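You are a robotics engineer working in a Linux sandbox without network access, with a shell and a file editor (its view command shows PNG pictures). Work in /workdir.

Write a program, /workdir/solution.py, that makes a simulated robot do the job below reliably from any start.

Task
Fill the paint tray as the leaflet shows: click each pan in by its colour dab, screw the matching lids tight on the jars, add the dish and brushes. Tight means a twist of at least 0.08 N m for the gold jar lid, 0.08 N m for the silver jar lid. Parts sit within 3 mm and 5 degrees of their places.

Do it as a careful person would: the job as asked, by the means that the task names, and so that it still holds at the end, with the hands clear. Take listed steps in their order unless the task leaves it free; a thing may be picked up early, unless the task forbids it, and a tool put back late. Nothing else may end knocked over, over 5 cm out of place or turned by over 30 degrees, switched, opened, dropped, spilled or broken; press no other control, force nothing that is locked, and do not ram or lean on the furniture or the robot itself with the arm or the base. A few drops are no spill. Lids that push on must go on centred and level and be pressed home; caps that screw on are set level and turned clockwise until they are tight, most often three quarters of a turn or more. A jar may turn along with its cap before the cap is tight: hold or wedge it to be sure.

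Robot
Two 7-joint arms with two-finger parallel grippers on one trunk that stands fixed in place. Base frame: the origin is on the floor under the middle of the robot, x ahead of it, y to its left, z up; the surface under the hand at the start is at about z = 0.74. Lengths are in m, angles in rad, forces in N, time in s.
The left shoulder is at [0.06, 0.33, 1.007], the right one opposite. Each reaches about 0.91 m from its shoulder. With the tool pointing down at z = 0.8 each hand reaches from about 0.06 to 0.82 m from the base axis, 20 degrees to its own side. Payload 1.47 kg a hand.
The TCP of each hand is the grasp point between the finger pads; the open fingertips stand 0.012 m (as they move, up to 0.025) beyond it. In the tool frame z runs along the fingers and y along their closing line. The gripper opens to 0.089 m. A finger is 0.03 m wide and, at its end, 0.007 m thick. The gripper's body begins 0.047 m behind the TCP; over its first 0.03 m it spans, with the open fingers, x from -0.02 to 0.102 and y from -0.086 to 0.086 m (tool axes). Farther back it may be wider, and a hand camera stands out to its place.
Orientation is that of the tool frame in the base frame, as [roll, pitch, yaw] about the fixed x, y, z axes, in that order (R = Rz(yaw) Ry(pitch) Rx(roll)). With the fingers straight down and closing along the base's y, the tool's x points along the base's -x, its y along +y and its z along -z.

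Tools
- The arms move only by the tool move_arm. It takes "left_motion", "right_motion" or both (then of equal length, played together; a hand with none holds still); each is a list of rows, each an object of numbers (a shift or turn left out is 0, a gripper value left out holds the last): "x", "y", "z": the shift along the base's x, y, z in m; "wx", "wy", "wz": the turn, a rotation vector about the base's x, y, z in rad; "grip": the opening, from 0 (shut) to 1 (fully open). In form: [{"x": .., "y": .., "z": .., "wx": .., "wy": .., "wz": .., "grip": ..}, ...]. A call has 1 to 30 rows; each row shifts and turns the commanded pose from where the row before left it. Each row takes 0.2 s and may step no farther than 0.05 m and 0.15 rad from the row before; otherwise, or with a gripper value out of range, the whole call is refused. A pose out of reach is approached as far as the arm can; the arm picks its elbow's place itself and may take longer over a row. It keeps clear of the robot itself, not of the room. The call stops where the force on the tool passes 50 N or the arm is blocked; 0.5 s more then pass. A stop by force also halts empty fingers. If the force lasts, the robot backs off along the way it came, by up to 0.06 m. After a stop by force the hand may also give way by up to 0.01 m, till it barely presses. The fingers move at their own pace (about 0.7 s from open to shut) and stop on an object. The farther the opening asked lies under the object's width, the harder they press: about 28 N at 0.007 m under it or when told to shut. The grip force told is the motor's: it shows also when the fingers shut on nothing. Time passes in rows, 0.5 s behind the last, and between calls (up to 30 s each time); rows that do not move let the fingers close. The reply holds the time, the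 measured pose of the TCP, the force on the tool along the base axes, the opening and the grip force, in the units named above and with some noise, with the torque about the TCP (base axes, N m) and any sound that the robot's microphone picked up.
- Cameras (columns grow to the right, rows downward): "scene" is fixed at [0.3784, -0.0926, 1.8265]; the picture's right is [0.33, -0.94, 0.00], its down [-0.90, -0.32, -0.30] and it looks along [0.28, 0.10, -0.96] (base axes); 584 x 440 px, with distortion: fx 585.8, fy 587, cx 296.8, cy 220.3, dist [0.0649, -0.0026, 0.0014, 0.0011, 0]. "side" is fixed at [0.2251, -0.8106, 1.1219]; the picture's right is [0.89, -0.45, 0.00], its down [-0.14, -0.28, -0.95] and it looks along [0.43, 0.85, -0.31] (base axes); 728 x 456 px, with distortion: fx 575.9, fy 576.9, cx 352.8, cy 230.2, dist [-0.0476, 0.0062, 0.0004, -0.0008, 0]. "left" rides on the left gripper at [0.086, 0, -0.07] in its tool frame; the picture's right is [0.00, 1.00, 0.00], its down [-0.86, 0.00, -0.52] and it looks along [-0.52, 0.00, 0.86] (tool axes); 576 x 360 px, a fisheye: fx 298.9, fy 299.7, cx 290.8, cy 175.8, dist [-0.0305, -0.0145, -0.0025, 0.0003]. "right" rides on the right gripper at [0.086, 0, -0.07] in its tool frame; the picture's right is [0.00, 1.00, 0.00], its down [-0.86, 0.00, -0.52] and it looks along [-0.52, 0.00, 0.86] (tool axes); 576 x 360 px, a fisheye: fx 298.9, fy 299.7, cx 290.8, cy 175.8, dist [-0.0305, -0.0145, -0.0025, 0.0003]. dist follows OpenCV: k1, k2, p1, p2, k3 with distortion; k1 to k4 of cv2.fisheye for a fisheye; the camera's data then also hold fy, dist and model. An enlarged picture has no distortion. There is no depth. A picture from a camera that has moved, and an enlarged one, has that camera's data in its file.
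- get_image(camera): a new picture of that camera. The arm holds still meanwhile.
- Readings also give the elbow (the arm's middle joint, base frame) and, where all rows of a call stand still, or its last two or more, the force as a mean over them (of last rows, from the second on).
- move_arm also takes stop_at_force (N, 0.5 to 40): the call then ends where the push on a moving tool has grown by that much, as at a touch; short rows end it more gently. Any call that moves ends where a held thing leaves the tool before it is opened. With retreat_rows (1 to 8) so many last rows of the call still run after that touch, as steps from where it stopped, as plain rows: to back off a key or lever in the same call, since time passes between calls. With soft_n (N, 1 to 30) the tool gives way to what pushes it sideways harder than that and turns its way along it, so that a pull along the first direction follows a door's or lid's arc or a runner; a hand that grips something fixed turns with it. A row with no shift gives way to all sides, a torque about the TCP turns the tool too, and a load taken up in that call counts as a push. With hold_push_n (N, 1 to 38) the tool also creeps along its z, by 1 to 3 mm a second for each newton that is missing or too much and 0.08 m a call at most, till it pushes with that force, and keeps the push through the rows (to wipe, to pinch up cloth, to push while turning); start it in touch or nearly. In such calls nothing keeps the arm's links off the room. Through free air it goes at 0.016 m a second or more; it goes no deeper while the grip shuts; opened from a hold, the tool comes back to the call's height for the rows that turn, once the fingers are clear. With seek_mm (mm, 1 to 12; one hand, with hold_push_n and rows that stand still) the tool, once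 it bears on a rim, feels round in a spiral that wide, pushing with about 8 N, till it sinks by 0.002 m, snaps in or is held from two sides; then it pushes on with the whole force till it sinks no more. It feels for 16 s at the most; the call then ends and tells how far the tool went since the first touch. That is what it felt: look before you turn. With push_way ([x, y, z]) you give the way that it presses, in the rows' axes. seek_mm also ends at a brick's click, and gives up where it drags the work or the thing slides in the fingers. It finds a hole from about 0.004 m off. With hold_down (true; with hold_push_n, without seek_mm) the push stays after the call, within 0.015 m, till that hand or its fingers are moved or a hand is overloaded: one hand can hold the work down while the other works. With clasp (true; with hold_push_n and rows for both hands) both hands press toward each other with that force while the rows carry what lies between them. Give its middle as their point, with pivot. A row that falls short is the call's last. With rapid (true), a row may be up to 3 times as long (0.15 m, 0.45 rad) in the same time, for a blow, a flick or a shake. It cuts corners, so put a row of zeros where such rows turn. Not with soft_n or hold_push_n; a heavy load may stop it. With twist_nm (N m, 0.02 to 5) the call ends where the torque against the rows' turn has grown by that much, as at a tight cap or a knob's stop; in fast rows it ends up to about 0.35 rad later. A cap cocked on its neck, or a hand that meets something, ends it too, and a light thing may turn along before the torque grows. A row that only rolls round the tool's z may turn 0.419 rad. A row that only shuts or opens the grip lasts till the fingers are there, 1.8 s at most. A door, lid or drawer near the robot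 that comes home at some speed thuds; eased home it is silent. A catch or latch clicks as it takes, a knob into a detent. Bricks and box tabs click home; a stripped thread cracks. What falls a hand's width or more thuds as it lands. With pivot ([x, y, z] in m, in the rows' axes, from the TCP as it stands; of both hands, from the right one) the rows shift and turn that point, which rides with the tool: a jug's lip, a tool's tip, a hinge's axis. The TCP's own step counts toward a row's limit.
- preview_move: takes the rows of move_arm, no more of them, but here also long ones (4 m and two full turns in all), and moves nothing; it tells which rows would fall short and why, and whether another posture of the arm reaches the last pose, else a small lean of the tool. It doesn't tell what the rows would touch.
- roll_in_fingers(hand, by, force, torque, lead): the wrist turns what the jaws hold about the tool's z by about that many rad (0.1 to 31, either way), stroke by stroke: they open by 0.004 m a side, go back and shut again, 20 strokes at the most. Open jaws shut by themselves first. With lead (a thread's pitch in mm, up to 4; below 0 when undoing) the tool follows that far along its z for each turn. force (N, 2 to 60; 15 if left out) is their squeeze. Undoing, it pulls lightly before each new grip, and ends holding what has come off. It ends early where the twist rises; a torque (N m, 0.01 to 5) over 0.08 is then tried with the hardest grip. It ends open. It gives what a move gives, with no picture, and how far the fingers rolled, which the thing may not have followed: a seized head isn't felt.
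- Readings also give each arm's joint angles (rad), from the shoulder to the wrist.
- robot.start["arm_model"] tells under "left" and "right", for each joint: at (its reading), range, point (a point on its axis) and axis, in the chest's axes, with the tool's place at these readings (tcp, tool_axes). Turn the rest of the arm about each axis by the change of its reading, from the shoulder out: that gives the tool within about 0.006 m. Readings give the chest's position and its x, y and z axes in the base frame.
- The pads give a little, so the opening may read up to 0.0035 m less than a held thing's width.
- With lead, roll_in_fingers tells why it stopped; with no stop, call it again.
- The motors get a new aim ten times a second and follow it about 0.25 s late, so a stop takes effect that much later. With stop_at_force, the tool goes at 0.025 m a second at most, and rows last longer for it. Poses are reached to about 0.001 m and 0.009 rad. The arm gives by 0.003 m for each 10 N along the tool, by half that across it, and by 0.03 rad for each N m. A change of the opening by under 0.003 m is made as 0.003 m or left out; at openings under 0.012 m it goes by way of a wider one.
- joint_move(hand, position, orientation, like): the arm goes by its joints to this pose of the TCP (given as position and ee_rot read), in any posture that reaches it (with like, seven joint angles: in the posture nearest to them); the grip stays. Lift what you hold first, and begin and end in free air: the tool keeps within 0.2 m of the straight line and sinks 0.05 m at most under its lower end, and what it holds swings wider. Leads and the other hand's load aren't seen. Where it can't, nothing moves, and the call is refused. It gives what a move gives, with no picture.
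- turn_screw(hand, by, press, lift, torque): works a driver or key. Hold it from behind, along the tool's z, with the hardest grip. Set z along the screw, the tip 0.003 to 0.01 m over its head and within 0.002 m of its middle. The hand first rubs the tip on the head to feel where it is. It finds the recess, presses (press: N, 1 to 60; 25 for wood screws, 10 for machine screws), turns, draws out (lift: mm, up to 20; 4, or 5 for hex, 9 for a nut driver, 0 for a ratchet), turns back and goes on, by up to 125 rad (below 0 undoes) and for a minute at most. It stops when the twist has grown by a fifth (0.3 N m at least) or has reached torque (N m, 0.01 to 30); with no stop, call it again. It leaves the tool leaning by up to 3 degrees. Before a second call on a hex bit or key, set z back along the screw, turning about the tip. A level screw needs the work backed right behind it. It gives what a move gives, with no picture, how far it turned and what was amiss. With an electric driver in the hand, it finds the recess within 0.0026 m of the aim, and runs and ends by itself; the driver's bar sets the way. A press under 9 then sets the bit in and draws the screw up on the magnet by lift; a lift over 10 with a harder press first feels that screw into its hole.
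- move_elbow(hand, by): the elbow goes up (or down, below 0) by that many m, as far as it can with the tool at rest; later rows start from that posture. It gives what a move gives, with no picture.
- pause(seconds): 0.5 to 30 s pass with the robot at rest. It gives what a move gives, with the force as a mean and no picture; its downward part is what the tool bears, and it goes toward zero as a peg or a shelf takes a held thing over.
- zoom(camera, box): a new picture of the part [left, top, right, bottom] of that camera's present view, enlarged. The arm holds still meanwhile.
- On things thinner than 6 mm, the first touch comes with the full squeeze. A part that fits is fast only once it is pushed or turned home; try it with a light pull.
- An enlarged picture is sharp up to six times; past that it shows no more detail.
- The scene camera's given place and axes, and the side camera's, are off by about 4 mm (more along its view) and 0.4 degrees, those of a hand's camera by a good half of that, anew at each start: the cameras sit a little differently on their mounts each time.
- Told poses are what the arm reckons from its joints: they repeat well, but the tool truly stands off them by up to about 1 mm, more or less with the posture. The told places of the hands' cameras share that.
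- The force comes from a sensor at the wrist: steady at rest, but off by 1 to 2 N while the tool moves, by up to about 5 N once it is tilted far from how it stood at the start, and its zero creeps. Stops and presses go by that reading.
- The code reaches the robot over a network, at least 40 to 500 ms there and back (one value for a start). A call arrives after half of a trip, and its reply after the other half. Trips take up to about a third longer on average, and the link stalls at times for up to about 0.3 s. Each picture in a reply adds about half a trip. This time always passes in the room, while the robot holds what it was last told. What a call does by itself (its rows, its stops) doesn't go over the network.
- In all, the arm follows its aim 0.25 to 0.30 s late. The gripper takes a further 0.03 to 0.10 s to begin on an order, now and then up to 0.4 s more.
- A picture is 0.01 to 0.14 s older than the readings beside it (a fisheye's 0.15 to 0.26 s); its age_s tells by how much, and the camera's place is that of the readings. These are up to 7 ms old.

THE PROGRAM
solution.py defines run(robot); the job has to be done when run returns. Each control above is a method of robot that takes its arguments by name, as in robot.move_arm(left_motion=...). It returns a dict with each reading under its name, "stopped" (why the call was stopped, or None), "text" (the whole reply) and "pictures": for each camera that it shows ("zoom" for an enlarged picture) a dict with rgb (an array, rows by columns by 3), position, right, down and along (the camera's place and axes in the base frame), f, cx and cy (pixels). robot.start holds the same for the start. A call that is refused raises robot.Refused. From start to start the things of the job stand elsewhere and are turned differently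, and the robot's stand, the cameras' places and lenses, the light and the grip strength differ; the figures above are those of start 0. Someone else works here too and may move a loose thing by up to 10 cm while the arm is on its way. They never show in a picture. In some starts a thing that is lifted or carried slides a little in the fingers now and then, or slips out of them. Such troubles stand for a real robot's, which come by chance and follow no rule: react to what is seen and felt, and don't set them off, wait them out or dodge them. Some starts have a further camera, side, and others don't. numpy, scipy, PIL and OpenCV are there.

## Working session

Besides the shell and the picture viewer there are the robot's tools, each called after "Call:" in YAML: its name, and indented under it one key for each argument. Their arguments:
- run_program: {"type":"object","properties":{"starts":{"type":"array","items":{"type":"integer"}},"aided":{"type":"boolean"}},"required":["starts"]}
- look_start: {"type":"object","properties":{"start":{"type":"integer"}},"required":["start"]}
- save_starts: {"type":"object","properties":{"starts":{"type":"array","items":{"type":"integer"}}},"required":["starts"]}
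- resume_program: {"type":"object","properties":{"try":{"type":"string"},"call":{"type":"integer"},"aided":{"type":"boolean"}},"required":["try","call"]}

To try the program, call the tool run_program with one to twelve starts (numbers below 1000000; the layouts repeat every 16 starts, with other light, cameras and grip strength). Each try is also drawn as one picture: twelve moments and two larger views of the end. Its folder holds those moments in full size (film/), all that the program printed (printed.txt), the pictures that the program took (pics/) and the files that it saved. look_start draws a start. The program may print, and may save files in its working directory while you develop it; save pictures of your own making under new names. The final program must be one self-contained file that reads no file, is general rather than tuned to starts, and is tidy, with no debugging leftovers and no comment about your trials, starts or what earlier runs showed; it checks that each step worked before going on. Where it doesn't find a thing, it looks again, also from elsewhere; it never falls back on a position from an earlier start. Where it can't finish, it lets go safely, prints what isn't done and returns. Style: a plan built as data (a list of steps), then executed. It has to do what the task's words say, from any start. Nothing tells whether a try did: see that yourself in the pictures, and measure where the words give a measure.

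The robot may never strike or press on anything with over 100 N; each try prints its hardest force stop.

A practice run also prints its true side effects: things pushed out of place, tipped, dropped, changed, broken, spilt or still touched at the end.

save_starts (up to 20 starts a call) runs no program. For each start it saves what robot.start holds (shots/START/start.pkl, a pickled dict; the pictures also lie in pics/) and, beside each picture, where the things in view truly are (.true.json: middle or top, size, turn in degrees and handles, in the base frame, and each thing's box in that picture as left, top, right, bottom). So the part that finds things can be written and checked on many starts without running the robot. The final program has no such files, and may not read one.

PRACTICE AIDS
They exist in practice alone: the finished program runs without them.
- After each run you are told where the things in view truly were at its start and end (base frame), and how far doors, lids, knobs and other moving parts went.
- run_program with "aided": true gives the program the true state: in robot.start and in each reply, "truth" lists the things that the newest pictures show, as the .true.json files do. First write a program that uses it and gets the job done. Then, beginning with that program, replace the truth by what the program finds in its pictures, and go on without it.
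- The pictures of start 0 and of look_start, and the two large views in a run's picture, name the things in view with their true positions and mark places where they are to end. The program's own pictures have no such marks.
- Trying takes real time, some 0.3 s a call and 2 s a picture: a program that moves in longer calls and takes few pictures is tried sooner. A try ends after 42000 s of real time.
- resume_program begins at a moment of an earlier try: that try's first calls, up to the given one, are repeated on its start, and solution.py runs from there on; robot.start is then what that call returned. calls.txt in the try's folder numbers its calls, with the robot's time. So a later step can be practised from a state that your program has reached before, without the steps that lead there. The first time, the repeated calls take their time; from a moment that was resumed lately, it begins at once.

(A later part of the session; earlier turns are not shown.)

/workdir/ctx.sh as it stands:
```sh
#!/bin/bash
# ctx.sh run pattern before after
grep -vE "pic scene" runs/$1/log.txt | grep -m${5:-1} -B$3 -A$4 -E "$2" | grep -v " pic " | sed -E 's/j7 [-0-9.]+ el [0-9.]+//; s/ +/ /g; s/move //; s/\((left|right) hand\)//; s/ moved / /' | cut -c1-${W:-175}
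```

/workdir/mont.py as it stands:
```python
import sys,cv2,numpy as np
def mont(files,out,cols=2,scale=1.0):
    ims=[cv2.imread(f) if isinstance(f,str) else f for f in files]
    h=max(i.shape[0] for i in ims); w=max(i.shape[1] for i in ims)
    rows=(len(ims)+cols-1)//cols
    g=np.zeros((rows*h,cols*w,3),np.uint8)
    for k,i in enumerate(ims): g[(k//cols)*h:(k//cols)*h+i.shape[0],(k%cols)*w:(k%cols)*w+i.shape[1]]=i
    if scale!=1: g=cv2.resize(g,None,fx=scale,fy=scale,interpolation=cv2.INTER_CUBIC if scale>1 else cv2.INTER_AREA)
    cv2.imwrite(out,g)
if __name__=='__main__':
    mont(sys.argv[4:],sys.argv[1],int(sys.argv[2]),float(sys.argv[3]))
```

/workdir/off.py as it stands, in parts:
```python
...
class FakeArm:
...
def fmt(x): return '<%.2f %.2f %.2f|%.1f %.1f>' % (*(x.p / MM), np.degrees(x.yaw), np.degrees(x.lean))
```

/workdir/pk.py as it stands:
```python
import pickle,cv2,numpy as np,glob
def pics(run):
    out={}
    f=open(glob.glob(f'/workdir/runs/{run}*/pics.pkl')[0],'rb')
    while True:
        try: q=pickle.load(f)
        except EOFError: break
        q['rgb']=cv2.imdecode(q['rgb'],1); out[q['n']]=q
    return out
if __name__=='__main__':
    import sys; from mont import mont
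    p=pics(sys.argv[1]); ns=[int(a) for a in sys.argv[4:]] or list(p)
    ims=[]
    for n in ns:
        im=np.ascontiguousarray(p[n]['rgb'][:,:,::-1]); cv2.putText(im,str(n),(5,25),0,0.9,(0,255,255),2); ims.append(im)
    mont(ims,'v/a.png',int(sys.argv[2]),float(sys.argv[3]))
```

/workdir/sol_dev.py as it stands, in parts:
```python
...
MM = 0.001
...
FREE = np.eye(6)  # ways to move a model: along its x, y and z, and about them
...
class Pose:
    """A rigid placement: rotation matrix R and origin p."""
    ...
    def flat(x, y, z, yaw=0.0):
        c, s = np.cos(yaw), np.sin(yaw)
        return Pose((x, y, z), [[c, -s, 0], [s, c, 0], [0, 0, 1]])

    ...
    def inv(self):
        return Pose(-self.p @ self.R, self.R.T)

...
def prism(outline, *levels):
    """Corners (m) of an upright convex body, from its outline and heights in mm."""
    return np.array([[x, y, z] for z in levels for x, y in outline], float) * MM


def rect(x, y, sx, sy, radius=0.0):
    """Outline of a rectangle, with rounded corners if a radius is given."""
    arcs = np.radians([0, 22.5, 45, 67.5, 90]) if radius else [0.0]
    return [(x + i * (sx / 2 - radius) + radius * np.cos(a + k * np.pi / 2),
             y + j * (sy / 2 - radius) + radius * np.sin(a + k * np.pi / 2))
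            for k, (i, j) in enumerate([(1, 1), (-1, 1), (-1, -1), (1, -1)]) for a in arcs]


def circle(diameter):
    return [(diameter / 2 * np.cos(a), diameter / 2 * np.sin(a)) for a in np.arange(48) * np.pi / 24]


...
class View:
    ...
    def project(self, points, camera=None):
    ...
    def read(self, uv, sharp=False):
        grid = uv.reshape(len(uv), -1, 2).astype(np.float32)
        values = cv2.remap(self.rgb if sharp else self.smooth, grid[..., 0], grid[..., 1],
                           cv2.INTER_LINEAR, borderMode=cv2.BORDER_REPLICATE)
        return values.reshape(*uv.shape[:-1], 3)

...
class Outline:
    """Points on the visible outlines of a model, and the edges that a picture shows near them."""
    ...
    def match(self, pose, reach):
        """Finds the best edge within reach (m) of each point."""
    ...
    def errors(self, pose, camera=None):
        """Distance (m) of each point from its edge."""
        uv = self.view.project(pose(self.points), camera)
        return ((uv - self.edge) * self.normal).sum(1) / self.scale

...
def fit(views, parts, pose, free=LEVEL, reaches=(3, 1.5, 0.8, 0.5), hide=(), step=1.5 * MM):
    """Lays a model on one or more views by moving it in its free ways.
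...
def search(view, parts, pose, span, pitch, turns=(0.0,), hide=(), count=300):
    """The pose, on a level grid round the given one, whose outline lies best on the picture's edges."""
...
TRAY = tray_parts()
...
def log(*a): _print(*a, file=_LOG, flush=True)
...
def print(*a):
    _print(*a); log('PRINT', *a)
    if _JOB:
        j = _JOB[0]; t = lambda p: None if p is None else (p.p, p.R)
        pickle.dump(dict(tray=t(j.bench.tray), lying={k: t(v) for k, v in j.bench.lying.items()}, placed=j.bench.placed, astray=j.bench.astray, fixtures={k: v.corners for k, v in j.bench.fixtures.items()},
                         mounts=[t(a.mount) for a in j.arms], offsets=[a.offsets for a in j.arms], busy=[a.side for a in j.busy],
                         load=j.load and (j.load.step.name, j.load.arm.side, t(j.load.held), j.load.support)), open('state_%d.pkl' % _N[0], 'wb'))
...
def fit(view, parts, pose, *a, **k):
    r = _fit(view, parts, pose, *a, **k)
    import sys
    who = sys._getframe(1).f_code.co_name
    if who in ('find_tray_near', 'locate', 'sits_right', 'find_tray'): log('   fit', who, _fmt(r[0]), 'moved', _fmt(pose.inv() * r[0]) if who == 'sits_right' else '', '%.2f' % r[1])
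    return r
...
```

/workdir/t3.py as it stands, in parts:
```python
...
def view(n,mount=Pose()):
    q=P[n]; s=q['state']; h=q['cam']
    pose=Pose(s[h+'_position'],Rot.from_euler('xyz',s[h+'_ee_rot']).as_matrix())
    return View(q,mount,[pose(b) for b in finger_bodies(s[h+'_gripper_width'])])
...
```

View /workdir/v/a.png

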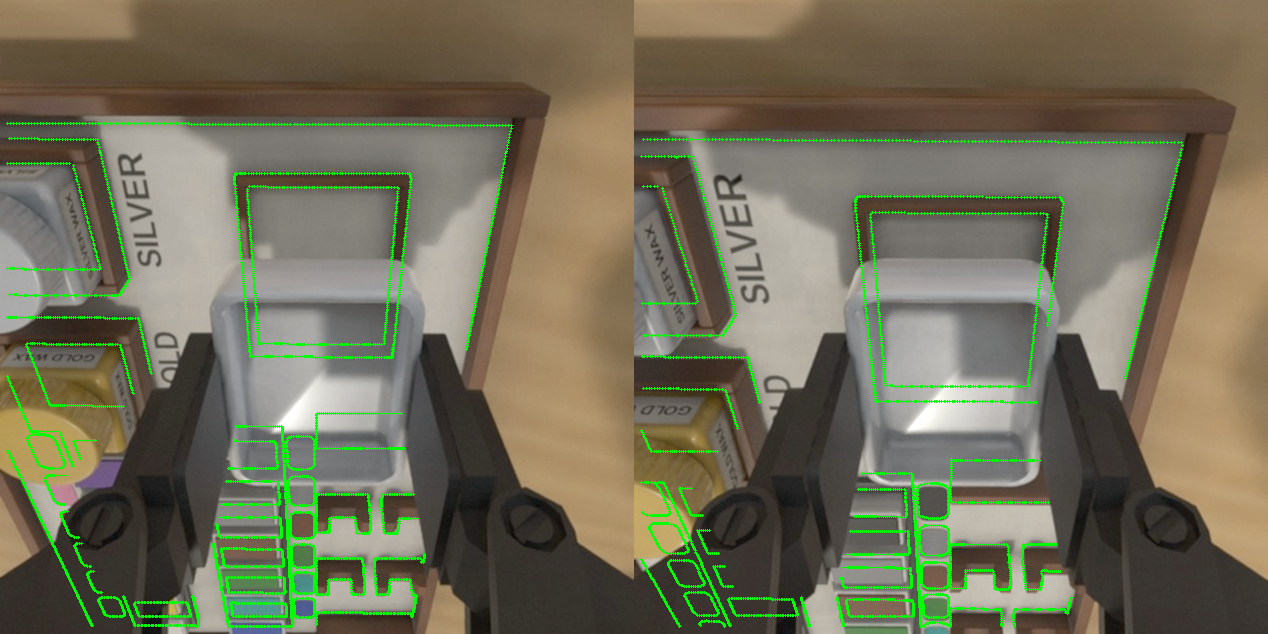

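```bash
cd /workdir && cat > t7.py <<'EOF'
from off import *
import glob,re,collections
acc=collections.defaultdict(list)
for r in (23,24,29,32,34,25):
    p=pics('030_start%d'%r); log=open('runs/030_start%d/log.txt'%r).read().split('\n')
    n=None; todo={}
    for l in log:
        m=re.match(r'\s+c(\d+) pic (left|right)',l)
        if m: n=int(m[1])
        m=re.search(r'fit find_tray_near <(\S+) (\S+) 756.0\|(\S+) 0.0>.* (\S+)$',l)
        if m: todo[n]=Pose.flat(float(m[1])*MM,float(m[2])*MM,.756,np.radians(float(m[3])))
    for n,T in todo.items():
        a=FakeArm(p[n])
        if a.side not in p[n]['mounts'] : continue
        T,s=fit(a.view,TRAY[4:],T,FREE[[0,1,2,5]],(1.2,0.6))
        o=Outline(a.view,TRAY,T); o.match(T,2.5*MM); e=o.errors(T)/MM; eye=T.inv()(a.view.camera.p)
        P=o.points/MM
        for name,sel,ax,sg in (('+x',P[:,0]>147,0,1),('-x',P[:,0]<-147,0,-1),('+y',P[:,1]>92,1,1),('-y',P[:,1]<-92,1,-1)):
            for z in (0,8):
                k=sel&(abs(P[:,2]-z)<0.1)&(o.strength>0.8)&(abs(P[:,1-ax])<(85,140)[ax])
                if k.sum()>25:
                    tan=(sg*eye[ax]/MM-(148,93)[ax])/(eye[2]/MM)
                    acc[name,z].append((tan,np.median(e[k])))
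for k in sorted(acc):
    v=np.array(acc[k]); print(k,len(v),' '.join('[%.1f..%.1f] n%d %.2f'%(a,b,((v[:,0]>=a)&(v[:,0]<b)).sum(),np.median(v[(v[:,0]>=a)&(v[:,0]<b),1])) for a,b in zip((-9,-1.5,-1,-.5,-.2,0,.2,.5),(-1.5,-1,-.5,-.2,0,.2,.5,3)) if ((v[:,0]>=a)&(v[:,0]<b)).sum()))
EOF
python t7.py
```

```text
('+x', 0) 102 [-9.0..-1.5] n34 0.40 [-1.5..-1.0] n4 0.18 [-1.0..-0.5] n44 0.18 [-0.5..-0.2] n9 0.11 [-0.2..0.0] n11 0.25
('+x', 8) 9 [0.2..0.5] n9 -0.08
('+y', 0) 220 [-1.5..-1.0] n12 0.18 [-1.0..-0.5] n87 0.06 [-0.5..-0.2] n121 0.06
('+y', 8) 25 [0.0..0.2] n1 1.13 [0.2..0.5] n24 1.75
('-x', 0) 158 [-9.0..-1.5] n42 0.44 [-1.5..-1.0] n53 0.08 [-1.0..-0.5] n48 0.10 [-0.2..0.0] n15 0.18
('-x', 8) 18 [0.0..0.2] n4 0.48 [0.2..0.5] n14 1.66
('-y', 0) 207 [-9.0..-1.5] n10 -0.04 [-1.5..-1.0] n40 0.12 [-1.0..-0.5] n96 -0.01 [-0.5..-0.2] n49 -0.17 [-0.2..0.0] n12 -0.26
('-y', 8) 1 [0.0..0.2] n1 -0.44
```

```bash
cd /workdir && ./ctx.sh 030_start35 "PRINT white pan: the fingers" 9 0; cat > t8.py <<'EOF'
from off import *
import re
p=pics('030_start35'); ims=[]
for n,corner in ((412,(148,-93)),):
  p=pics('030_start23'); a=FakeArm(p[n]); T=Pose.flat(.5021,.0472,.756,np.radians(16.8))
  T,s=fit(a.view,TRAY[4:],T,FREE[[0,1,2,5]],(1.2,0.6)); print(fmt(T),s, T.inv()(a.view.camera.p))
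  for c in ((148,-80),):
    v=a.view; r=70;k=8
    u0,v0=v.project(T(np.array([*c,4])*MM)).astype(int)-r
    im=cv2.resize((np.clip(v.rgb/255,0,1)**0.55*255).astype(np.uint8)[v0:v0+2*r,u0:u0+2*r,::-1],None,fx=k,fy=k,interpolation=cv2.INTER_CUBIC)
    for (sx,sy,z,col) in ((296,186,0,(0,255,0)),(296,186,8,(0,0,255)),(310,200,8,(255,0,0)),(310,200,-16,(255,255,0))):
        P=prism(rect(0,0,sx,sy),z)
        for i in range(4):
            for t in np.linspace(0,1,100):
                u,w=v.project(T(P[i]*t+P[i-1]*(1-t))); cv2.circle(im,(int((u-u0+.5)*k),int((w-v0+.5)*k)),2,col,-1)
    cv2.imwrite('v/a.png',im[:800])
EOF
python t8.py
```

```text
SLIDE_TRAY
tray_shift -> [-0.02 -0.01 0. ] 
 c31 70.9 r n=28 [0.2196, -0.5214, 1.0738] [0.499 0.005] F [-0.2, -0.1, -0.1] w 0.0888 0.2 
 c32 76.7 l n=22 [0.4763, -0.1569, 0.8258] [-1.372 0.004] F [-0.2, -0.2, 0.1] w 0.0164 0.1 
 fit find_tray_near <628.6 -150.4 760.1|11.6 0.0> 0.97
 fit find_tray_near <629.3 -149.3 756.0|11.4 0.0> 0.24
 c34 78.1 l n=2 [0.4765, -0.1582, 0.8265] [-1.37 0.004] F [0.0, 0.1, -0.2] w 0.0164 0.0 
 c35 81.2 l n=11 stop_=4 [0.4763, -0.1579, 0.7863] [-1.372 0.004] F [-0.4, -0.1, 1.0] w 0.0164 0.0 stop 11 : FORCE
PRINT white pan: the fingers did not get hold of the tray's wall
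<502.70 47.38 756.74|16.8 0.0> 0.416551724137931 [ 0.18130029 -0.03906602  0.14150017]
```

View /workdir/v/a.png

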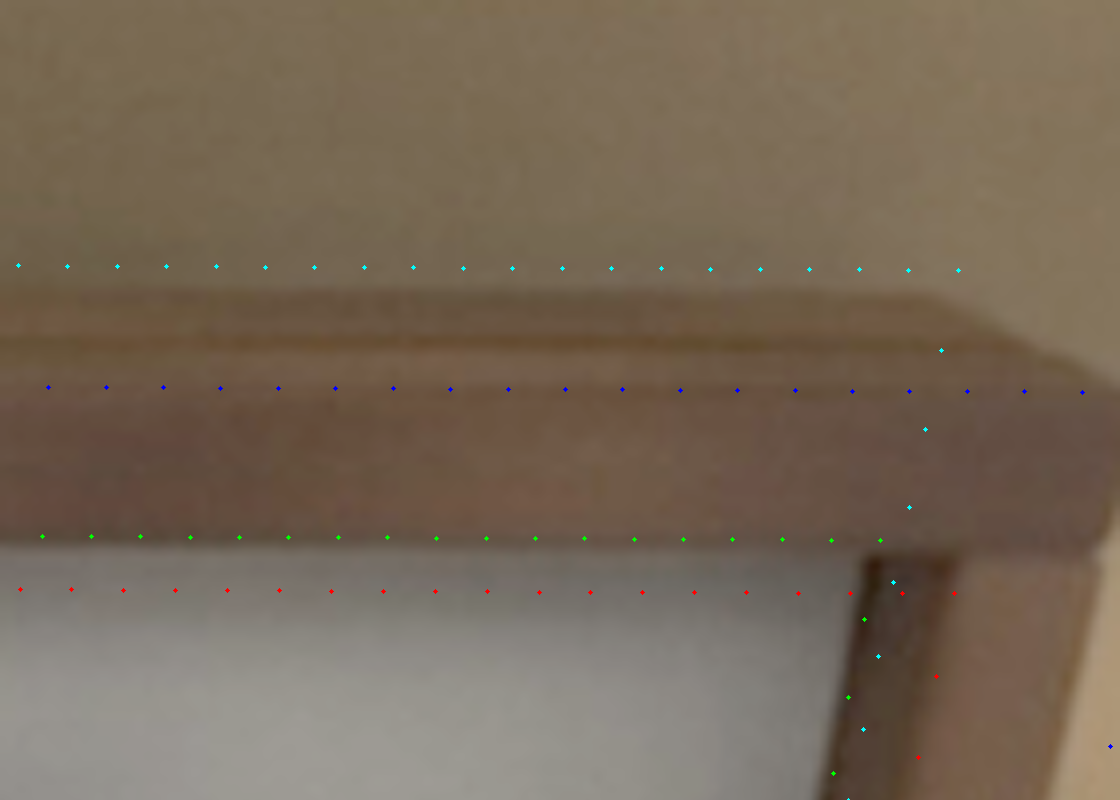

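```bash
cd /workdir; ls; wc -l src/*.py; cat build.sh; cat src/devlog.py
```

```text
ba.py
ba2.py
ba3.py
build.sh
cfg.py
clk.py
clue.py
ctx.sh
dev0.py
dev1.py
ed.py
ends.py
explore_head.py
insp.py
lg.sh
mont.py
mount0r.npy
off.py
old
pics
pk.py
runs
shots
sol_dev.py
solution.py
src
start0
t1.py
t2.py
t3.py
t4.py
t5.py
t6.py
t7.py
t8.py
truth.py
v
   141 src/a_geom.py
   219 src/b_view.py
    80 src/c_models.py
   248 src/d_arm.py
    30 src/devdrop.py
    97 src/devlog.py
   186 src/e_survey.py
    21 src/e_survey0.py
   177 src/e_track.py
    50 src/exp1.py
    72 src/exp2.py
    10 src/exp3.py
    10 src/exp4.py
   299 src/f_plan.py
   548 src/g_job.py
  2188 total
#!/bin/bash
# usage: build.sh extra files...
cd /workdir; cat src/a_geom.py src/b_view.py src/c_models.py src/d_arm.py src/e_survey.py src/e_track.py $(ls src/f_*.py src/g_*.py 2>/dev/null) "$@" > solution.py; cp solution.py sol_dev.py


import pickle, time, functools
_LOG = open('log.txt', 'w'); _PICS = []
def log(*a): _print(*a, file=_LOG, flush=True)
_print = print
def print(*a):
    _print(*a); log('PRINT', *a)
    if _JOB:
        j = _JOB[0]; t = lambda p: None if p is None else (p.p, p.R)
        pickle.dump(dict(tray=t(j.bench.tray), lying={k: t(v) for k, v in j.bench.lying.items()}, placed=j.bench.placed, astray=j.bench.astray, fixtures={k: v.corners for k, v in j.bench.fixtures.items()},
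                         mounts=[t(a.mount) for a in j.arms], offsets=[a.offsets for a in j.arms], busy=[a.side for a in j.busy],
                         load=j.load and (j.load.step.name, j.load.arm.side, t(j.load.held), j.load.support)), open('state_%d.pkl' % _N[0], 'wb'))
_call = Link.call; _picture = Link.picture; _N = [0]
def _c(self, name, **k):
    _N[0] += 1
    try: r = _call(self, name, **k)
    except Trouble as e: log('REFUSED', e); raise
    h = 'left' if 'left_motion' in k or k.get('hand') == 'left' else 'right'
    extra = [l for l in r['text'].split('\n') if not l.startswith(('left_', 'right_', 'clock', 'chest', 'left joints', 'right joints', 'stops so far', 'truth'))]
    log('  c%d %.1f %s %s n=%d %s' % (_N[0], r['clock'], name[:4], h[0], len(k.get(h + '_motion', [])), ' '.join('%s=%s' % (a[:5], b) for a, b in k.items() if 'motion' not in a and a != 'hand')),
        r[h + '_position'], np.round(np.r_[yaw_and_lean(Rot.from_euler('xyz', r[h + '_ee_rot']).as_matrix())[0], np.pi - Pose(R=Rot.from_euler('xyz', r[h + '_ee_rot']).as_matrix()).lean], 3), 'F', r[h + '_ft_force'], 'w', r[h + '_gripper_width'], r[h + '_grip_force'], 'j7 %.1f el %.2f' % (r[h + '_joint angles'][6], r[h + '_elbow'][2]), *[e.replace('the force on the tool changed by as much as was asked','FORCE').replace("; the commanded pose now lies on the row's line, as far along as the tool got",'').replace('stopped in row','stop') for e in extra])
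    return r
def _p(self, camera, box=None):
    _N[0] += 1
    p = _picture(self, camera, box); log('  c%d pic %s' % (_N[0], camera))
    q = dict(p); q['cam'] = camera; q['state'] = {k: v for k, v in self.reply.items() if k not in ('pictures', 'text', 'arm_model')}
    q['rgb'] = cv2.imencode('.jpg', np.ascontiguousarray(p['rgb']), [1, 95])[1]; q['n'] = _N[0]; q['offsets'] = {a.side: np.mean(a.offsets, 0) for a in _JOB[0].arms if a.offsets} if _JOB else {}; q['mounts'] = {a.side: (a.mount.p, a.mount.R) for a in _JOB[0].arms if a.mount} if _JOB else {}
    with open('pics.pkl', 'ab') as f: pickle.dump(q, f)
    return p
Link.call = _c; Link.picture = _p
_JOB = []
PATIENCE = 10
def _fmt(x):
    if isinstance(x, Pose): return '<%.1f %.1f %.1f|%.1f %.1f>' % (*(x.p / MM), np.degrees(x.yaw), np.degrees(x.lean))
    if isinstance(x, Step): return x.name
    if isinstance(x, Arm): return x.side
    if isinstance(x, Grip): return 'grip%s w%.0f c%.1f rest%s' % (_fmt(x.hold), x.width / MM, x.cost, '' if x.rest is x.hold else _fmt(x.rest))
    if isinstance(x, (float, np.floating)): return '%.4f' % x
    if isinstance(x, (bool, np.bool_, int, str)): return str(x)
    if isinstance(x, tuple) and len(x) < 5: return '(' + ' '.join(filter(None, map(_fmt, x))) + ')'
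    if isinstance(x, np.ndarray) and x.size < 4: return str(x.round(4))
    return ''
def _trace(owner, name, before=False):
    f = owner[name] if isinstance(owner, dict) else getattr(owner, name)
    def g(*a, **k):
        if a and isinstance(a[0], Job): _JOB[:] = [a[0]]
        if before: log(name.upper(), *filter(None, map(_fmt, a)))
        t = time.time(); r = f(*a, **k)
        if not before: log(name, *filter(None, map(_fmt, a[:2])), '->', _fmt(r), '[%.0fs]' % (time.time() - t) if time.time() - t > 8 else '')
        return r
    if isinstance(owner, dict): owner[name] = g
    else: setattr(owner, name, g)
for _n in ('perform', 'survey', 'take', 'relay', 'set_down', 'recover', 'slide_tray', 'right', 'audit', 'fasten_in_place'): _trace(Job, _n, True)
for _n in ('touch_down', 'sits_right', 'inspect'): _trace(Job, _n)
for _n in ('free_spot', 'tray_shift', 'way_to_right'): _trace(Bench, _n)
_trace(globals(), 'fit_in_hand')
_fit = fit; _DEPTH = [0]
def fit(view, parts, pose, *a, **k):
    r = _fit(view, parts, pose, *a, **k)
    import sys
    who = sys._getframe(1).f_code.co_name
    if who in ('find_tray_near', 'locate', 'sits_right', 'find_tray'): log('   fit', who, _fmt(r[0]), 'moved', _fmt(pose.inv() * r[0]) if who == 'sits_right' else '', '%.2f' % r[1])
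    return r
_cal = Job.calibrate
def _calibrate(self, arm): _cal(self, arm); log('mount', arm.side, _fmt(arm.mount), 'tray', _fmt(self.bench.tray))
Job.calibrate = _calibrate

import traceback
_att = Job.attempt
def _attempt(self, name, work):
    _JOB[:] = [self]
    def w():
        try: work()
        except Trouble: raise
        except Exception: log(traceback.format_exc()); _print('EXC', traceback.format_exc()[-400:]); raise
    return _att(self, name, w)
Job.attempt = _attempt
def _pose(p): return None if p is None else (p.p, p.R)
def _view(v):
    d = dict(v.data); d['rgb'] = cv2.imencode('.jpg', np.clip(v.rgb, 0, 255).astype(np.uint8), [1, 97])[1]
    return dict(data=d, camera=_pose(v.camera), blind=v.blind)
def _bench(b): return dict(tray=_pose(b.tray), lying={k: _pose(v) for k, v in b.lying.items()}, placed=set(b.placed), astray=dict(b.astray), colours=dict(b.colours), fixtures={k: v.corners for k, v in b.fixtures.items()})
_fis = find_in_space
def find_in_space(views, kind, low, high, known, room):
    r = _fis(views, kind, low, high, known, room)
    pickle.dump(dict(views=[_view(v) for v in views], low=low, high=high, bench=_bench(_JOB[0].bench), name=_CUR[0], found=_pose(r[0]), score=r[1]), open('insp_%04d.pkl' % _N[0], 'wb'))
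    return r
_CUR = [None]
_clues = Bench.clues
def _cl(self, step, overview, compare):
    _CUR[0] = step.name
    ov = lambda o: o and dict(view=_view(o.view), tray=_pose(o.tray), loose=cv2.imencode('.png', o.loose)[1], placed=o.placed)
    pickle.dump(dict(now=ov(overview), ref=ov(self.reference), bench=_bench(self), name=step.name, compare=compare), open('clue_%04d.pkl' % _N[0], 'wb'))
    r = list(_clues(self, step, overview, compare)); log('clues', [np.round(l[0] / MM)[:2].tolist() for l in r], 'hint', np.round(self.astray[step.name] / MM))
    return r
Bench.clues = _cl
```

```bash
cd /workdir; cat src/g_job.py
```

```text
# ---------------------------------------------------------------- the work

TRIES, PATIENCE = 8, 40  # troubles put up with in one step, and in all
FAULTS = (Trouble, ArithmeticError, LookupError, ValueError, cv2.error)
CLICK_FORCES = (22, 31, 38, 43, 47)
LID_TORQUE, LID_PITCH, LID_CAUGHT = 0.18, 3.0, 6.5 * MM
SURE, LIKELY = 1.2, 0.5  # evidence for the pose of a part that has gone astray
STILL = [{"x": 0.0}] * 3
Load = namedtuple("Load", "step arm grip origin held support")  # held: the part's pose in the tool's frame


def fit_in_hand(view, kind, held):
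    """Fits a held part along the fingers' width; returns its pose in the tool's frame and its support."""
    pose, support = fit(view, kind.parts, view.tool * held, np.array([[*held.R[0], 0, 0, 0]]), (2.5, 1.2, 0.6), step=0.6 * MM)
    return view.tool.inv() * pose, support


class Job:
    """Carries out a plan, step by step."""

    def __init__(self, robot, plan):
        self.link = Link(robot)
        self.arms = [Arm(self.link, side) for side in ("left", "right")]
        self.plan, self.bench = plan, Bench(plan, self.arms)
        self.busy = set(self.arms)  # the arms that are over the table
        self.load, self.target = None, None  # what is in a hand, and the pose at which a hand last set to work
        self.overview = None  # of the table, for as long as the bench is as surveyed
        self.fastened = set()  # the parts that were heard to click or felt to run tight
        self.troubles = Counter()

    # -- getting about

    def park(self, arm):
        if arm in self.busy:
            side = np.sign(arm.shoulder[1])
            arm.unwind()
            arm.travel(tool_pose([0.22, 0.52 * side, 1.05], -0.5 * side), TABLE + 0.145)
            self.busy.remove(arm)

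    def bring(self, arm, goal, level, **options):
        """Takes a hand to above a pose, once the other is out of its way."""
        for other in self.arms:
            if other is not arm:
                self.park(other)
        self.busy.add(arm)
        if arm.tangled or not self.load:
            arm.unwind()
        arm.travel(goal, level, **options)

    def carry(self, goal):
        """Takes the load to above a pose of the tool, just clear of everything."""
        step, arm, grip, _, held, _ = self.load
        points = np.vstack([held(step.kind.corners), hand_points(grip.width, 0)])
        hang = max(-(points @ R[2]).min() for R in (arm.aim.R, goal.R))
        self.target = goal
        self.bring(arm, goal, self.bench.clear_level() + hang + 0.012 * np.linalg.norm(arm.aim.R[2] - goal.R[2]), speed=0.14)

    def nearest(self, spot):
        return sorted(self.arms, key=lambda arm: np.linalg.norm(arm.shoulder - spot))

    # -- looking

    def survey(self):
        """Finds the tray and the loose parts, with the scene camera and, for what that misses, with the hands'."""
        bench, overviews, lying, fixtures = self.bench, [], {}, {}
        self.overview = None
        for looker in (None, *self.arms):
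            try:
                overview, parts, bodies = bench.take_in(self.overlook(looker))
            except Trouble as trouble:
                print(trouble)
                continue
            overviews.append(overview)
            lying, fixtures = {**parts, **lying}, {**bodies, **fixtures}
            if looker is None and not bench.astray:
                bench.reference = overview
            if not bench.missing(lying):
                break
        if not overviews:
            raise Trouble("the tray was not found")
        bench.tray = overviews[0].tray
        bench.adopt(lying, fixtures)
        arms = self.nearest(bench.tray.p)
        for arm in arms[::-1]:
            if arm.mount is None:
                self.calibrate(arm)
            elif arm is arms[0]:
                bench.tray = self.view_tray(arm, 0.0, 0.14, 0.024)[1]
        bench.adopt(lying, fixtures)
        self.overview = overviews[0]

    def overlook(self, arm):
        """A view of the table from above, by the scene camera or by a hand's."""
        for other in self.arms:
            if other is not arm:
                self.park(other)
        if arm is None:
            return top_view(self.link, "scene", 8)
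        self.bring(arm, tool_pose([0.6, 0.75 * arm.shoulder[1], 1.1], 0.0, (0, -0.45, 0)), 1.03, opening=JAWS)
        return top_view(self.link, arm.side, 4, arm.mount or Pose())

    def hover(self, arm, spot, roll, height):
        """Brings an open, rolled hand as nearly above a spot as it can get."""
        for back in sorted(np.arange(-0.1, 0.4, 0.02), key=abs):
            near = spot - back * heading(arm.bearing(spot))
            tool = tool_pose((*near[:2], TABLE + height), arm.bearing(near) + roll)
            if arm.reaches(tool, 0.02) and self.bench.room(tool(hand_points(JAWS, 0))) > 0.02:
                return self.bring(arm, tool, tool.p[2], opening=JAWS)
        raise Trouble(f"the {arm.side} hand has no room to look from")

    def view_tray(self, arm, roll, height, span):
        """Looks at the tray with the hand rolled; returns the view and the tray's pose in it."""
        middle = self.bench.tray.p
        self.hover(arm, middle - 0.05 * heading(arm.bearing(middle) + roll), roll, height)
        view = arm.look(np.r_[(middle + arm.aim.p)[:2] / 2, middle[2]], 0.6)
        return view, self.find_tray_near(view, span)

    def find_tray_near(self, view, span, hide=()):
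        """The tray's exact pose in a view from a hand."""
        hide = [*self.bench.bodies(), *hide]
        pose = search(view, TRAY, self.bench.tray, span, max(MM, span / 12), hide=hide)[0]
        pose, support = fit(view, TRAY, pose, FREE[[0, 1, 2, 5]], (4, 2.5, 1.2, 0.6), hide)
        if support < 0.55 or abs(pose.p[2] - TABLE - FLOOR) > 9 * MM:
            self.overview = None
            raise Trouble("the tray is not where it was")
        return fit(view, TRAY, pose.at_level(TABLE + FLOOR), LEVEL, (2.5, 1.2, 0.6), hide)[0]

    def calibrate(self, arm):
        """Finds how a hand's camera sits on its mount, from views of the tray with the hand turned."""
        bench, outlines = self.bench, []
        for roll, height in ((0.0, 0.16), (2.2, 0.085), (0.8, 0.11), (-0.8, 0.085), (-2.2, 0.1)):
            view, pose = self.view_tray(arm, roll, height, 0.012 if outlines else 0.024)
            if not outlines:
                bench.tray = pose
            pose = fit(view, TRAY, pose, FREE[[0, 1, 2, 5]], (2, 1), bench.bodies())[0]
            pose = fit(view, TRAY, pose, FREE, (0.8, 0.5), bench.bodies())[0]
            outlines.append(Outline(view, TRAY, pose, bench.bodies()))
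            outlines[-1].match(pose, 0.4 * MM)

        def residuals(x):
            tray, mount = bench.tray * Pose.flat(x[6], x[7], 0, x[8]), Pose.twist(x[:6])
            return (np.concatenate([outline.errors(tray, outline.view.told * mount) for outline in outlines]),
                    np.concatenate([outline.strength for outline in outlines]))

        x = np.zeros(9)
        for spread in (10, 2, 0.4):
            x = settle(residuals, x, spread * MM, [0.7] * 6 + [0.0] * 3)
        if np.percentile(np.abs(residuals(x)[0]), 70) > 0.6 * MM:
            raise Trouble("the views of the tray do not agree")
        arm.mount, bench.tray = Pose.twist(x[:6]), bench.tray * Pose.flat(x[6], x[7], 0, x[8])

    def locate(self, arm, step):
        """The exact pose of an upright part under a hand."""
        kind, guess, found = step.kind, self.bench.lying[step.name], []
        view = arm.look(guess.p, 0.6 if kind is BRUSH else 0.42)
        for level in (TABLE, TABLE + BRUSH_REST) if kind is BRUSH else (guess.p[2],):
            turns = [0.0] if kind.round else np.radians([-8, -4, 0, 4, 8])
            pose = search(view, kind.parts, guess.at_level(level), 14 * MM, MM, turns, count=120)[0]
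            found.append(fit(view, kind.parts, pose, kind.free, (2, 1.2, 0.6), step=0.7 * MM))
        pose, support = max(found, key=lambda item: item[1])
        if support < 0.45:
            raise Trouble(f"the {step.name} is not where it was")
        return pose

    def inspect(self, step, low, high):
        """Looks from three sides for a part that lies anyhow between two points; returns its pose and the evidence."""
        bench, spot, views = self.bench, (2 * low + high) / 3, []
        arm = self.nearest(spot)[0]
        for roll in (-1.9, 0.0, 1.9):
            self.hover(arm, spot, roll, 0.09)
            views.append(arm.look(spot, 0.6 if step.kind is BRUSH else 0.42))
        known = [(TRAY, bench.tray)] + [(kind.parts, pose) for pose, kind in bench.parts(step) if np.linalg.norm(pose.p - spot) < 0.2]
        return find_in_space(views, step.kind, low, high, known,
                             lambda points: min(bench.room(points, step), points[:, 2].min() - TABLE))

    def leads(self, step):
        """Where to look for a part that has gone astray: where the scene camera sees something odd,
        where the part was lost, and where the hands' cameras see something odd."""
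        bench, lost = self.bench, self.bench.astray[step.name]
        lines = [*bench.clues(step, self.overview, True), np.array([[*lost[:2], TABLE + height] for height in SEARCH_HEIGHTS])]
        yield from sorted(lines, key=lambda line: np.linalg.norm(line[0] - lost) > 0.35)
        for arm in self.nearest(lost):
            yield from bench.clues(step, bench.take_in(self.overlook(arm))[0], False)

    def track_down(self, step):
        """The pose of a part that has gone astray."""
        best, tried = (None, LIKELY), []
        for line in self.leads(step):
            if all(np.linalg.norm(line[0] - other) > 0.012 for other in tried):
                tried.append(line[0])
                best = max(best, self.inspect(step, *line), key=lambda item: item[1])
                if best[1] > SURE or (best[0] and len(tried) > 2):
                    break
        if best[0] is None:
            raise Trouble(f"the {step.name} was not found")
        return best[0]

    def look_at_load(self, arm, kind):
        return arm.look(arm.pose(np.array([15, 0, 35]) * MM), 0.6 if kind is BRUSH else 0.5)

    def sits_right(self, view, step):
        """Whether a view shows a part in its place."""
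        place = self.bench.tray * step.place
        hide = [body for body in self.bench.bodies(step) if body[:, 2].max() > place.p[2] + step.kind.size[2] - MM]
        pose, support = fit(view, step.kind.parts, place, step.kind.free, (2.5, 1.2, 0.7), hide, 0.7 * MM)
        error = place.inv() * pose
        return support > 0.4 and np.linalg.norm(error.p) < 2.5 * MM and abs(error.yaw) < np.radians(4)

    # -- handling

    def take(self, step, arm, grip, exact=False):
        """Closes a hand on a part and measures how it sits between the fingers."""
        bench, kind = self.bench, step.kind
        pose = bench.lying[step.name]
        self.target = tool = pose * grip.spin * grip.hold
        level = max(bench.clear_level() + tool.p[2] - tool(hand_points(grip.width, grip.slack))[:, 2].min(), tool.p[2] + 0.03)
        self.bring(arm, on_approach(tool, level), level, opening=grip.width + 2 * grip.slack)
        if not exact:
            pose = self.locate(arm, step)
            tool = pose * grip.spin * grip.hold
        arm.move(on_approach(tool, level))
        if arm.feel(tool, 4):
            if arm.pose.p[2] > tool.p[2] + 3 * MM:
                raise Trouble(f"a finger met something at the {step.name}")
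            arm.rise(1.5 * MM)
        if abs(arm.jaws(0) - grip.width) > 2.5 * MM:
            bench.astray[step.name] = pose.p
            raise Trouble(f"the fingers did not close on the {step.name} as they should")
        held = grip.hold.inv()
        held = held.shifted((arm.pose.inv()(pose(kind.middle)) - held(kind.middle)) * [1, 0, 1])
        self.load = Load(step, arm, grip, pose, held, 0.0)
        del bench.lying[step.name]
        if not exact:
            self.load = Load(step, arm, grip, pose, *fit_in_hand(self.look_at_load(arm, kind), kind, held))

    def let_go(self, slack):
        """Opens the fingers and lifts them clear. Until it is seen to lie well, the part counts as astray."""
        step, arm, grip, _, held, _ = self.load
        self.bench.astray[step.name] = (arm.pose * held)(step.kind.middle)
        self.load = None
        arm.jaws(max(grip.width, arm.width) + 2 * slack)
        arm.rise(step.kind.size[2] + 0.02)

    def set_down(self, spot):
        """Puts the load on the table."""
        step, arm, grip, _, held, _ = self.load
        tool = spot * grip.rest
        self.carry(tool)
        arm.feel(tool.shifted(0.012 * UP), 4) or arm.feel(tool.shifted(-6 * MM * UP), 3, 0.01)
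        pose, width = arm.pose * held, arm.width
        self.let_go(6 * MM)
        if grip.rest is grip.hold and abs(pose.p[2] - TABLE) < 5 * MM and abs(width - grip.width) < 2.5 * MM:
            self.bench.lying[step.name] = Pose.flat(*pose.p[:2], TABLE, pose.yaw)
            del self.bench.astray[step.name]

    def relay(self, step):
        """Moves a part to where an arm can take it to its place."""
        bench = self.bench
        start = bench.lying[step.name]
        ways = bench.ways_to_take(step, start)
        if not ways:
            return self.right(step, start)
        _, arm, grip = ways[0]
        spot = bench.free_spot(step, arm, grip, start.p, True)
        self.take(step, arm, grip)
        self.set_down(spot)

    def right(self, step, pose):
        """Takes up a part that lies anyhow, and sets it on the open table, upright or a quarter turn nearer to that."""
        bench = self.bench
        arm, grip = bench.way_to_right(step, pose)
        spot = bench.free_spot(step, arm, grip, pose.p, False)
        bench.lying[step.name] = pose
        self.take(step, arm, grip, exact=True)
        if arm.feel(arm.aim.shifted(0.015 * UP), 12):
            self.let_go(grip.slack)
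            raise Trouble(f"the {step.name} is stuck")
        self.set_down(spot)

    def slide_tray(self):
        """Draws the tray nearer by its wall."""
        bench = self.bench
        shift, level = bench.tray_shift(), bench.clear_level() + 0.045

        def cost(way):
            arm, hold = way
            tool = bench.tray * hold
            strain = sum(bench.strain(arm, tool.shifted(k * shift), 7 * MM, 4 * MM, None, False) for k in (0, 1))
            return strain + 10 * abs(np.cross(tool.p - bench.tray.p, unit(shift))[2])

        arm, hold = way = min(((arm, hold) for arm in self.arms for hold in WALL_GRIPS), key=cost)
        if cost(way) == np.inf:
            raise Trouble("no hand can get at the tray's wall")
        self.target = bench.tray * hold
        self.bring(arm, self.target, level, opening=0.017)
        bench.tray = self.find_tray_near(arm.look(self.target(TIP * UP), 0.6), 8 * MM)
        arm.move((bench.tray * hold).at_level(level))
        if arm.feel(bench.tray * hold, 4) or abs(arm.jaws(0) - 7 * MM) > 2.5 * MM:
            raise Trouble("the fingers did not get hold of the tray's wall")
        self.overview = None
        arm.feel(arm.aim.shifted(shift + 3 * MM * unit(shift)), 25)
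        arm.jaws(0.017)
        arm.rise(0.05)

    def aim_load(self, place):
        """Looks at the load and the tray; returns the tool's pose that has the load in its place."""
        step, arm, _, _, held, support = self.load
        view = self.look_at_load(arm, step.kind)
        self.bench.tray = self.find_tray_near(view, 6 * MM, [(view.tool * held)(step.kind.corners)])
        now, still = fit_in_hand(view, step.kind, held)
        if still < min(0.45, support - 0.15) or abs(now.p[0] - held.p[0]) > 0.7 * MM:
            raise Trouble(f"the {step.name} has slid in the fingers")
        return self.bench.tray * place * held.inv()

    def touch_down(self, goal, hover, force):
        """Lets the load sink toward a pose until it touches; returns how far above the pose that is."""
        arm = self.load.arm
        above = goal.shifted(hover * UP)
        arm.move(above.at_level(arm.aim.p[2]))
        if not arm.feel(above, 4):
            miss = (above.p - arm.pose.p) * [1, 1, 0]
            arm.feel(arm.aim.shifted(0.7 * miss - 3 * MM * UP), force)
            arm.feel(arm.aim.at_level(goal.p[2] - 6 * MM), force, 0.01)
        return arm.pose.p[2] - goal.p[2]

    def lower(self, place, within, force):
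        """Lets the load down into its place, where it should come to rest within a height of its seat."""
        step, arm = self.load[:2]
        for shift in (0.0, 0.8 * MM, -0.8 * MM):
            goal = self.aim_load(place) * Pose((shift, 0, 0))
            if self.touch_down(goal, (15 if step.kind in (JAR, BRUSH) else 10) * MM, force) < within:
                return
            arm.rise(0.015)
        raise Trouble(f"the {step.name} does not go into its place")

    def press_home(self, step, arm, yaw):
        """Presses on a pan in its well with shut fingers until it is heard to click."""
        tips = tool_pose((self.bench.tray * step.place)(PAN.size[2] * UP), yaw)
        if "snap" not in self.link.heard:
            arm.move(tips.at_level(arm.aim.p[2]), opening=0.0)
            if arm.feel(tips.shifted(5 * MM * UP), 4) or arm.feel(tips.shifted(-6 * MM * UP), 3, 0.01):
                arm.press(CLICK_FORCES, lambda: "snap" in self.link.heard)
            arm.move(tips.shifted(0.025 * UP))
            arm.jaws(0.045)
        if "snap" not in self.link.heard:
            raise Trouble(f"the {step.name} did not click")
        self.fastened.add(step.name)

    def tighten(self, least):
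        """Turns the held lid, which its thread has caught, until it is tight; that takes some radians at least."""
        step, arm = self.load[:2]
        turned, stopped = 0.0, None
        try:
            while turned < 20 and not stopped:
                reply = self.link.call("roll_in_fingers", hand=arm.side, by=12.0, force=25, torque=LID_TORQUE, lead=LID_PITCH)
                turned, stopped = turned + max(reply["fingers rolled"], 1.0), reply["stopped"]
        finally:
            arm.resume(anew=True)
            self.let_go(6 * MM)
        if "torque asked for" not in str(stopped) or turned < least:
            raise Trouble(f"the {step.name} did not run tight")
        self.fastened.add(step.name)

    # -- the actions of the plan

    def click(self, place):
        step, arm = self.load[:2]
        self.link.heard = ""
        self.lower(place, 2.1 * MM, 5)
        self.let_go(3.5 * MM)
        self.press_home(step, arm, yaw_and_lean(arm.aim.R)[0])

    def seat(self, place):
        self.lower(place, 1.8 * MM, 6)
        self.let_go(4 * MM)

    def screw(self, place):
        step, arm = self.load[:2]
        for _ in range(2):
            goal = self.aim_load(place)
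            self.touch_down(goal, 15 * MM, 3)
            arm.feel(arm.aim.at_level(goal.p[2] - 6 * MM), 6, 0.005)
            if arm.pose.p[2] > goal.p[2] + LID_CAUGHT:
                arm.send(STILL, hold_push_n=8, seek_mm=4)
                arm.resume()
            if arm.pose.p[2] < goal.p[2] + LID_CAUGHT:
                return self.tighten(6.0)
            arm.rise(0.02)
        raise Trouble(f"the {step.name} does not go onto its jar")

    # -- carrying out the plan

    def fasten_in_place(self, step, pose):
        """Finishes a step whose part is found in its place; returns the arm that did it."""
        bench = self.bench
        ways = [way for way in bench.ways_to_take(step, pose) if way[2].upright]
        _, arm, grip = ways[0] if ways else (0, self.nearest(pose.p)[0], GRIPS[step.kind][0])
        bench.lying[step.name] = pose
        if step.kind is LID:
            self.take(step, arm, grip, exact=True)
            self.tighten(0.0)
        else:
            self.link.heard = ""
            self.bring(arm, pose * grip.hold, bench.clear_level() + 0.035)
            self.press_home(step, arm, yaw_and_lean(arm.aim.R)[0])
        return arm

    def retrieve(self, step):
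        """Finds a part that has gone astray and brings it to lie upright on the table, unless it is in its place."""
        bench = self.bench
        for _ in range(5):
            pose = self.track_down(step)
            bench.astray[step.name] = pose(step.kind.middle)
            if bench.in_place(step, pose) and (step.action == "seat" or step.name in self.fastened):
                return self.count_placed(step)
            if bench.in_place(step, pose) and (step.kind is LID or self.troubles[step.name] % 3):
                return self.confirm(step, self.fasten_in_place(step, pose))
            self.fastened.discard(step.name)
            if pose.lean < 0.1 and abs(pose.p[2] - TABLE) < 3 * MM:
                bench.lying[step.name] = Pose.flat(*pose.p[:2], TABLE, pose.yaw)
                return bench.astray.pop(step.name)
            self.right(step, pose)
            self.survey()
        raise Trouble(f"the {step.name} will not lie upright")

    def count_placed(self, step):
        self.bench.placed.add(step.name)
        self.bench.astray.pop(step.name, None)
        self.bench.lying.pop(step.name, None)

    def confirm(self, step, arm):
        """Checks that the part which a hand has just left sits right."""
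        place = self.bench.tray * step.place
        view = arm.look(place.p, 0.6)
        self.bench.tray = self.find_tray_near(view, 6 * MM, [place(step.kind.corners)])
        if not self.sits_right(view, step):
            raise Trouble(f"the {step.name} does not sit right")
        self.count_placed(step)

    def perform(self, step):
        """Takes a step one stage further."""
        bench = self.bench
        if self.overview is None:
            self.survey()
        if not bench.workable(bench.tray, 0.0):
            self.slide_tray()
            self.survey()
        if step.name not in bench.lying:
            bench.astray.setdefault(step.name, (bench.tray * step.place).p)
        if step.name in bench.astray:
            self.retrieve(step)
        if step.name in bench.placed:
            return
        if not bench.direct_way(step, bench.lying[step.name]):
            self.relay(step)
        way = step.name in bench.lying and bench.direct_way(step, bench.lying[step.name])
        if not way:
            raise Trouble(f"the {step.name} cannot be brought to its place from where it is")
        arm, grip, place = way
        self.take(step, arm, grip)
        self.carry(bench.tray * place * grip.hold)
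        getattr(self, step.action)(place)
        self.confirm(step, arm)

    def audit(self):
        """Looks the tray over; what is not seen in its place any more counts as astray."""
        bench = self.bench
        if self.overview is None:
            self.survey()
        doubtful = [step for step in self.plan if step.name in bench.placed]
        for roll in (0.0, 1.6, -1.6):
            if doubtful:
                view, bench.tray = self.view_tray(self.nearest(bench.tray.p)[0], roll, 0.12, 6 * MM)
                doubtful = [step for step in doubtful if not self.sits_right(view, step)]
        for step in doubtful:
            bench.placed.remove(step.name)
            bench.astray[step.name] = (bench.tray * step.place).p
        if doubtful:
            raise Trouble("not seen in place: " + ", ".join(step.name for step in doubtful))

    def put_back(self):
        """Sets the load down on a free spot; if the table has changed, where it came from; at worst, where it is."""
        step, arm, grip, origin = self.load[:4]
        try:
            back = self.overview is None and grip.rest is grip.hold and origin.p[2] < TABLE + 2 * MM
            self.set_down(origin if back else self.bench.free_spot(step, arm, grip, arm.pose.p, False))
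        except FAULTS as trouble:
            print(f"{step.name}: {trouble}")
            if self.load:
                try:
                    arm.feel(arm.aim.at_level(TABLE), 4)
                finally:
                    self.let_go(6 * MM)

    def recover(self):
        """Frees the hands after a trouble, so that the table can be surveyed anew."""
        if self.target:
            self.bench.failures.append(self.target)
        try:
            for arm in self.busy:
                arm.send(STILL)
                if self.load and arm.width < 4 * MM:
                    self.let_go(0.0)
                elif self.load:
                    arm.rise(0.02)
                    self.put_back()
                else:
                    arm.jaws(arm.width + 8 * MM)
                    arm.rise(0.03)
        finally:
            self.overview, self.target = None, None

    def attempt(self, name, work):
        """Does a piece of work; if that fails, says why and recovers. Tells whether it went well."""
        try:
            work()
            return True
        except FAULTS as trouble:
            self.troubles[name] += 1
            print(f"{name}: {trouble}")
        for _ in range(2):
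            try:
                self.recover()
                break
            except FAULTS as trouble:
                print(f"{name}: {trouble}")
        return False

    def next_step(self):
        placed = self.bench.placed
        return next((step for step in self.plan if step.name not in placed and step.after in placed | {None}
                     and self.troubles[step.name] < TRIES), None)

    def execute(self):
        while self.troubles.total() < PATIENCE:
            step = self.next_step()
            if step:
                self.attempt(step.name, lambda: self.perform(step))
            elif self.troubles["last look"] > 2 or self.attempt("last look", self.audit):
                break
        for arm in self.arms:
            self.attempt("parking", lambda: self.park(arm)) or self.attempt("parking", lambda: self.park(arm))
        undone = [step.name for step in self.plan if step.name not in self.bench.placed]
        print("Not done: " + ", ".join(undone) if undone else "The tray is filled.")


def run(robot):
    Job(robot, make_plan()).execute()
```

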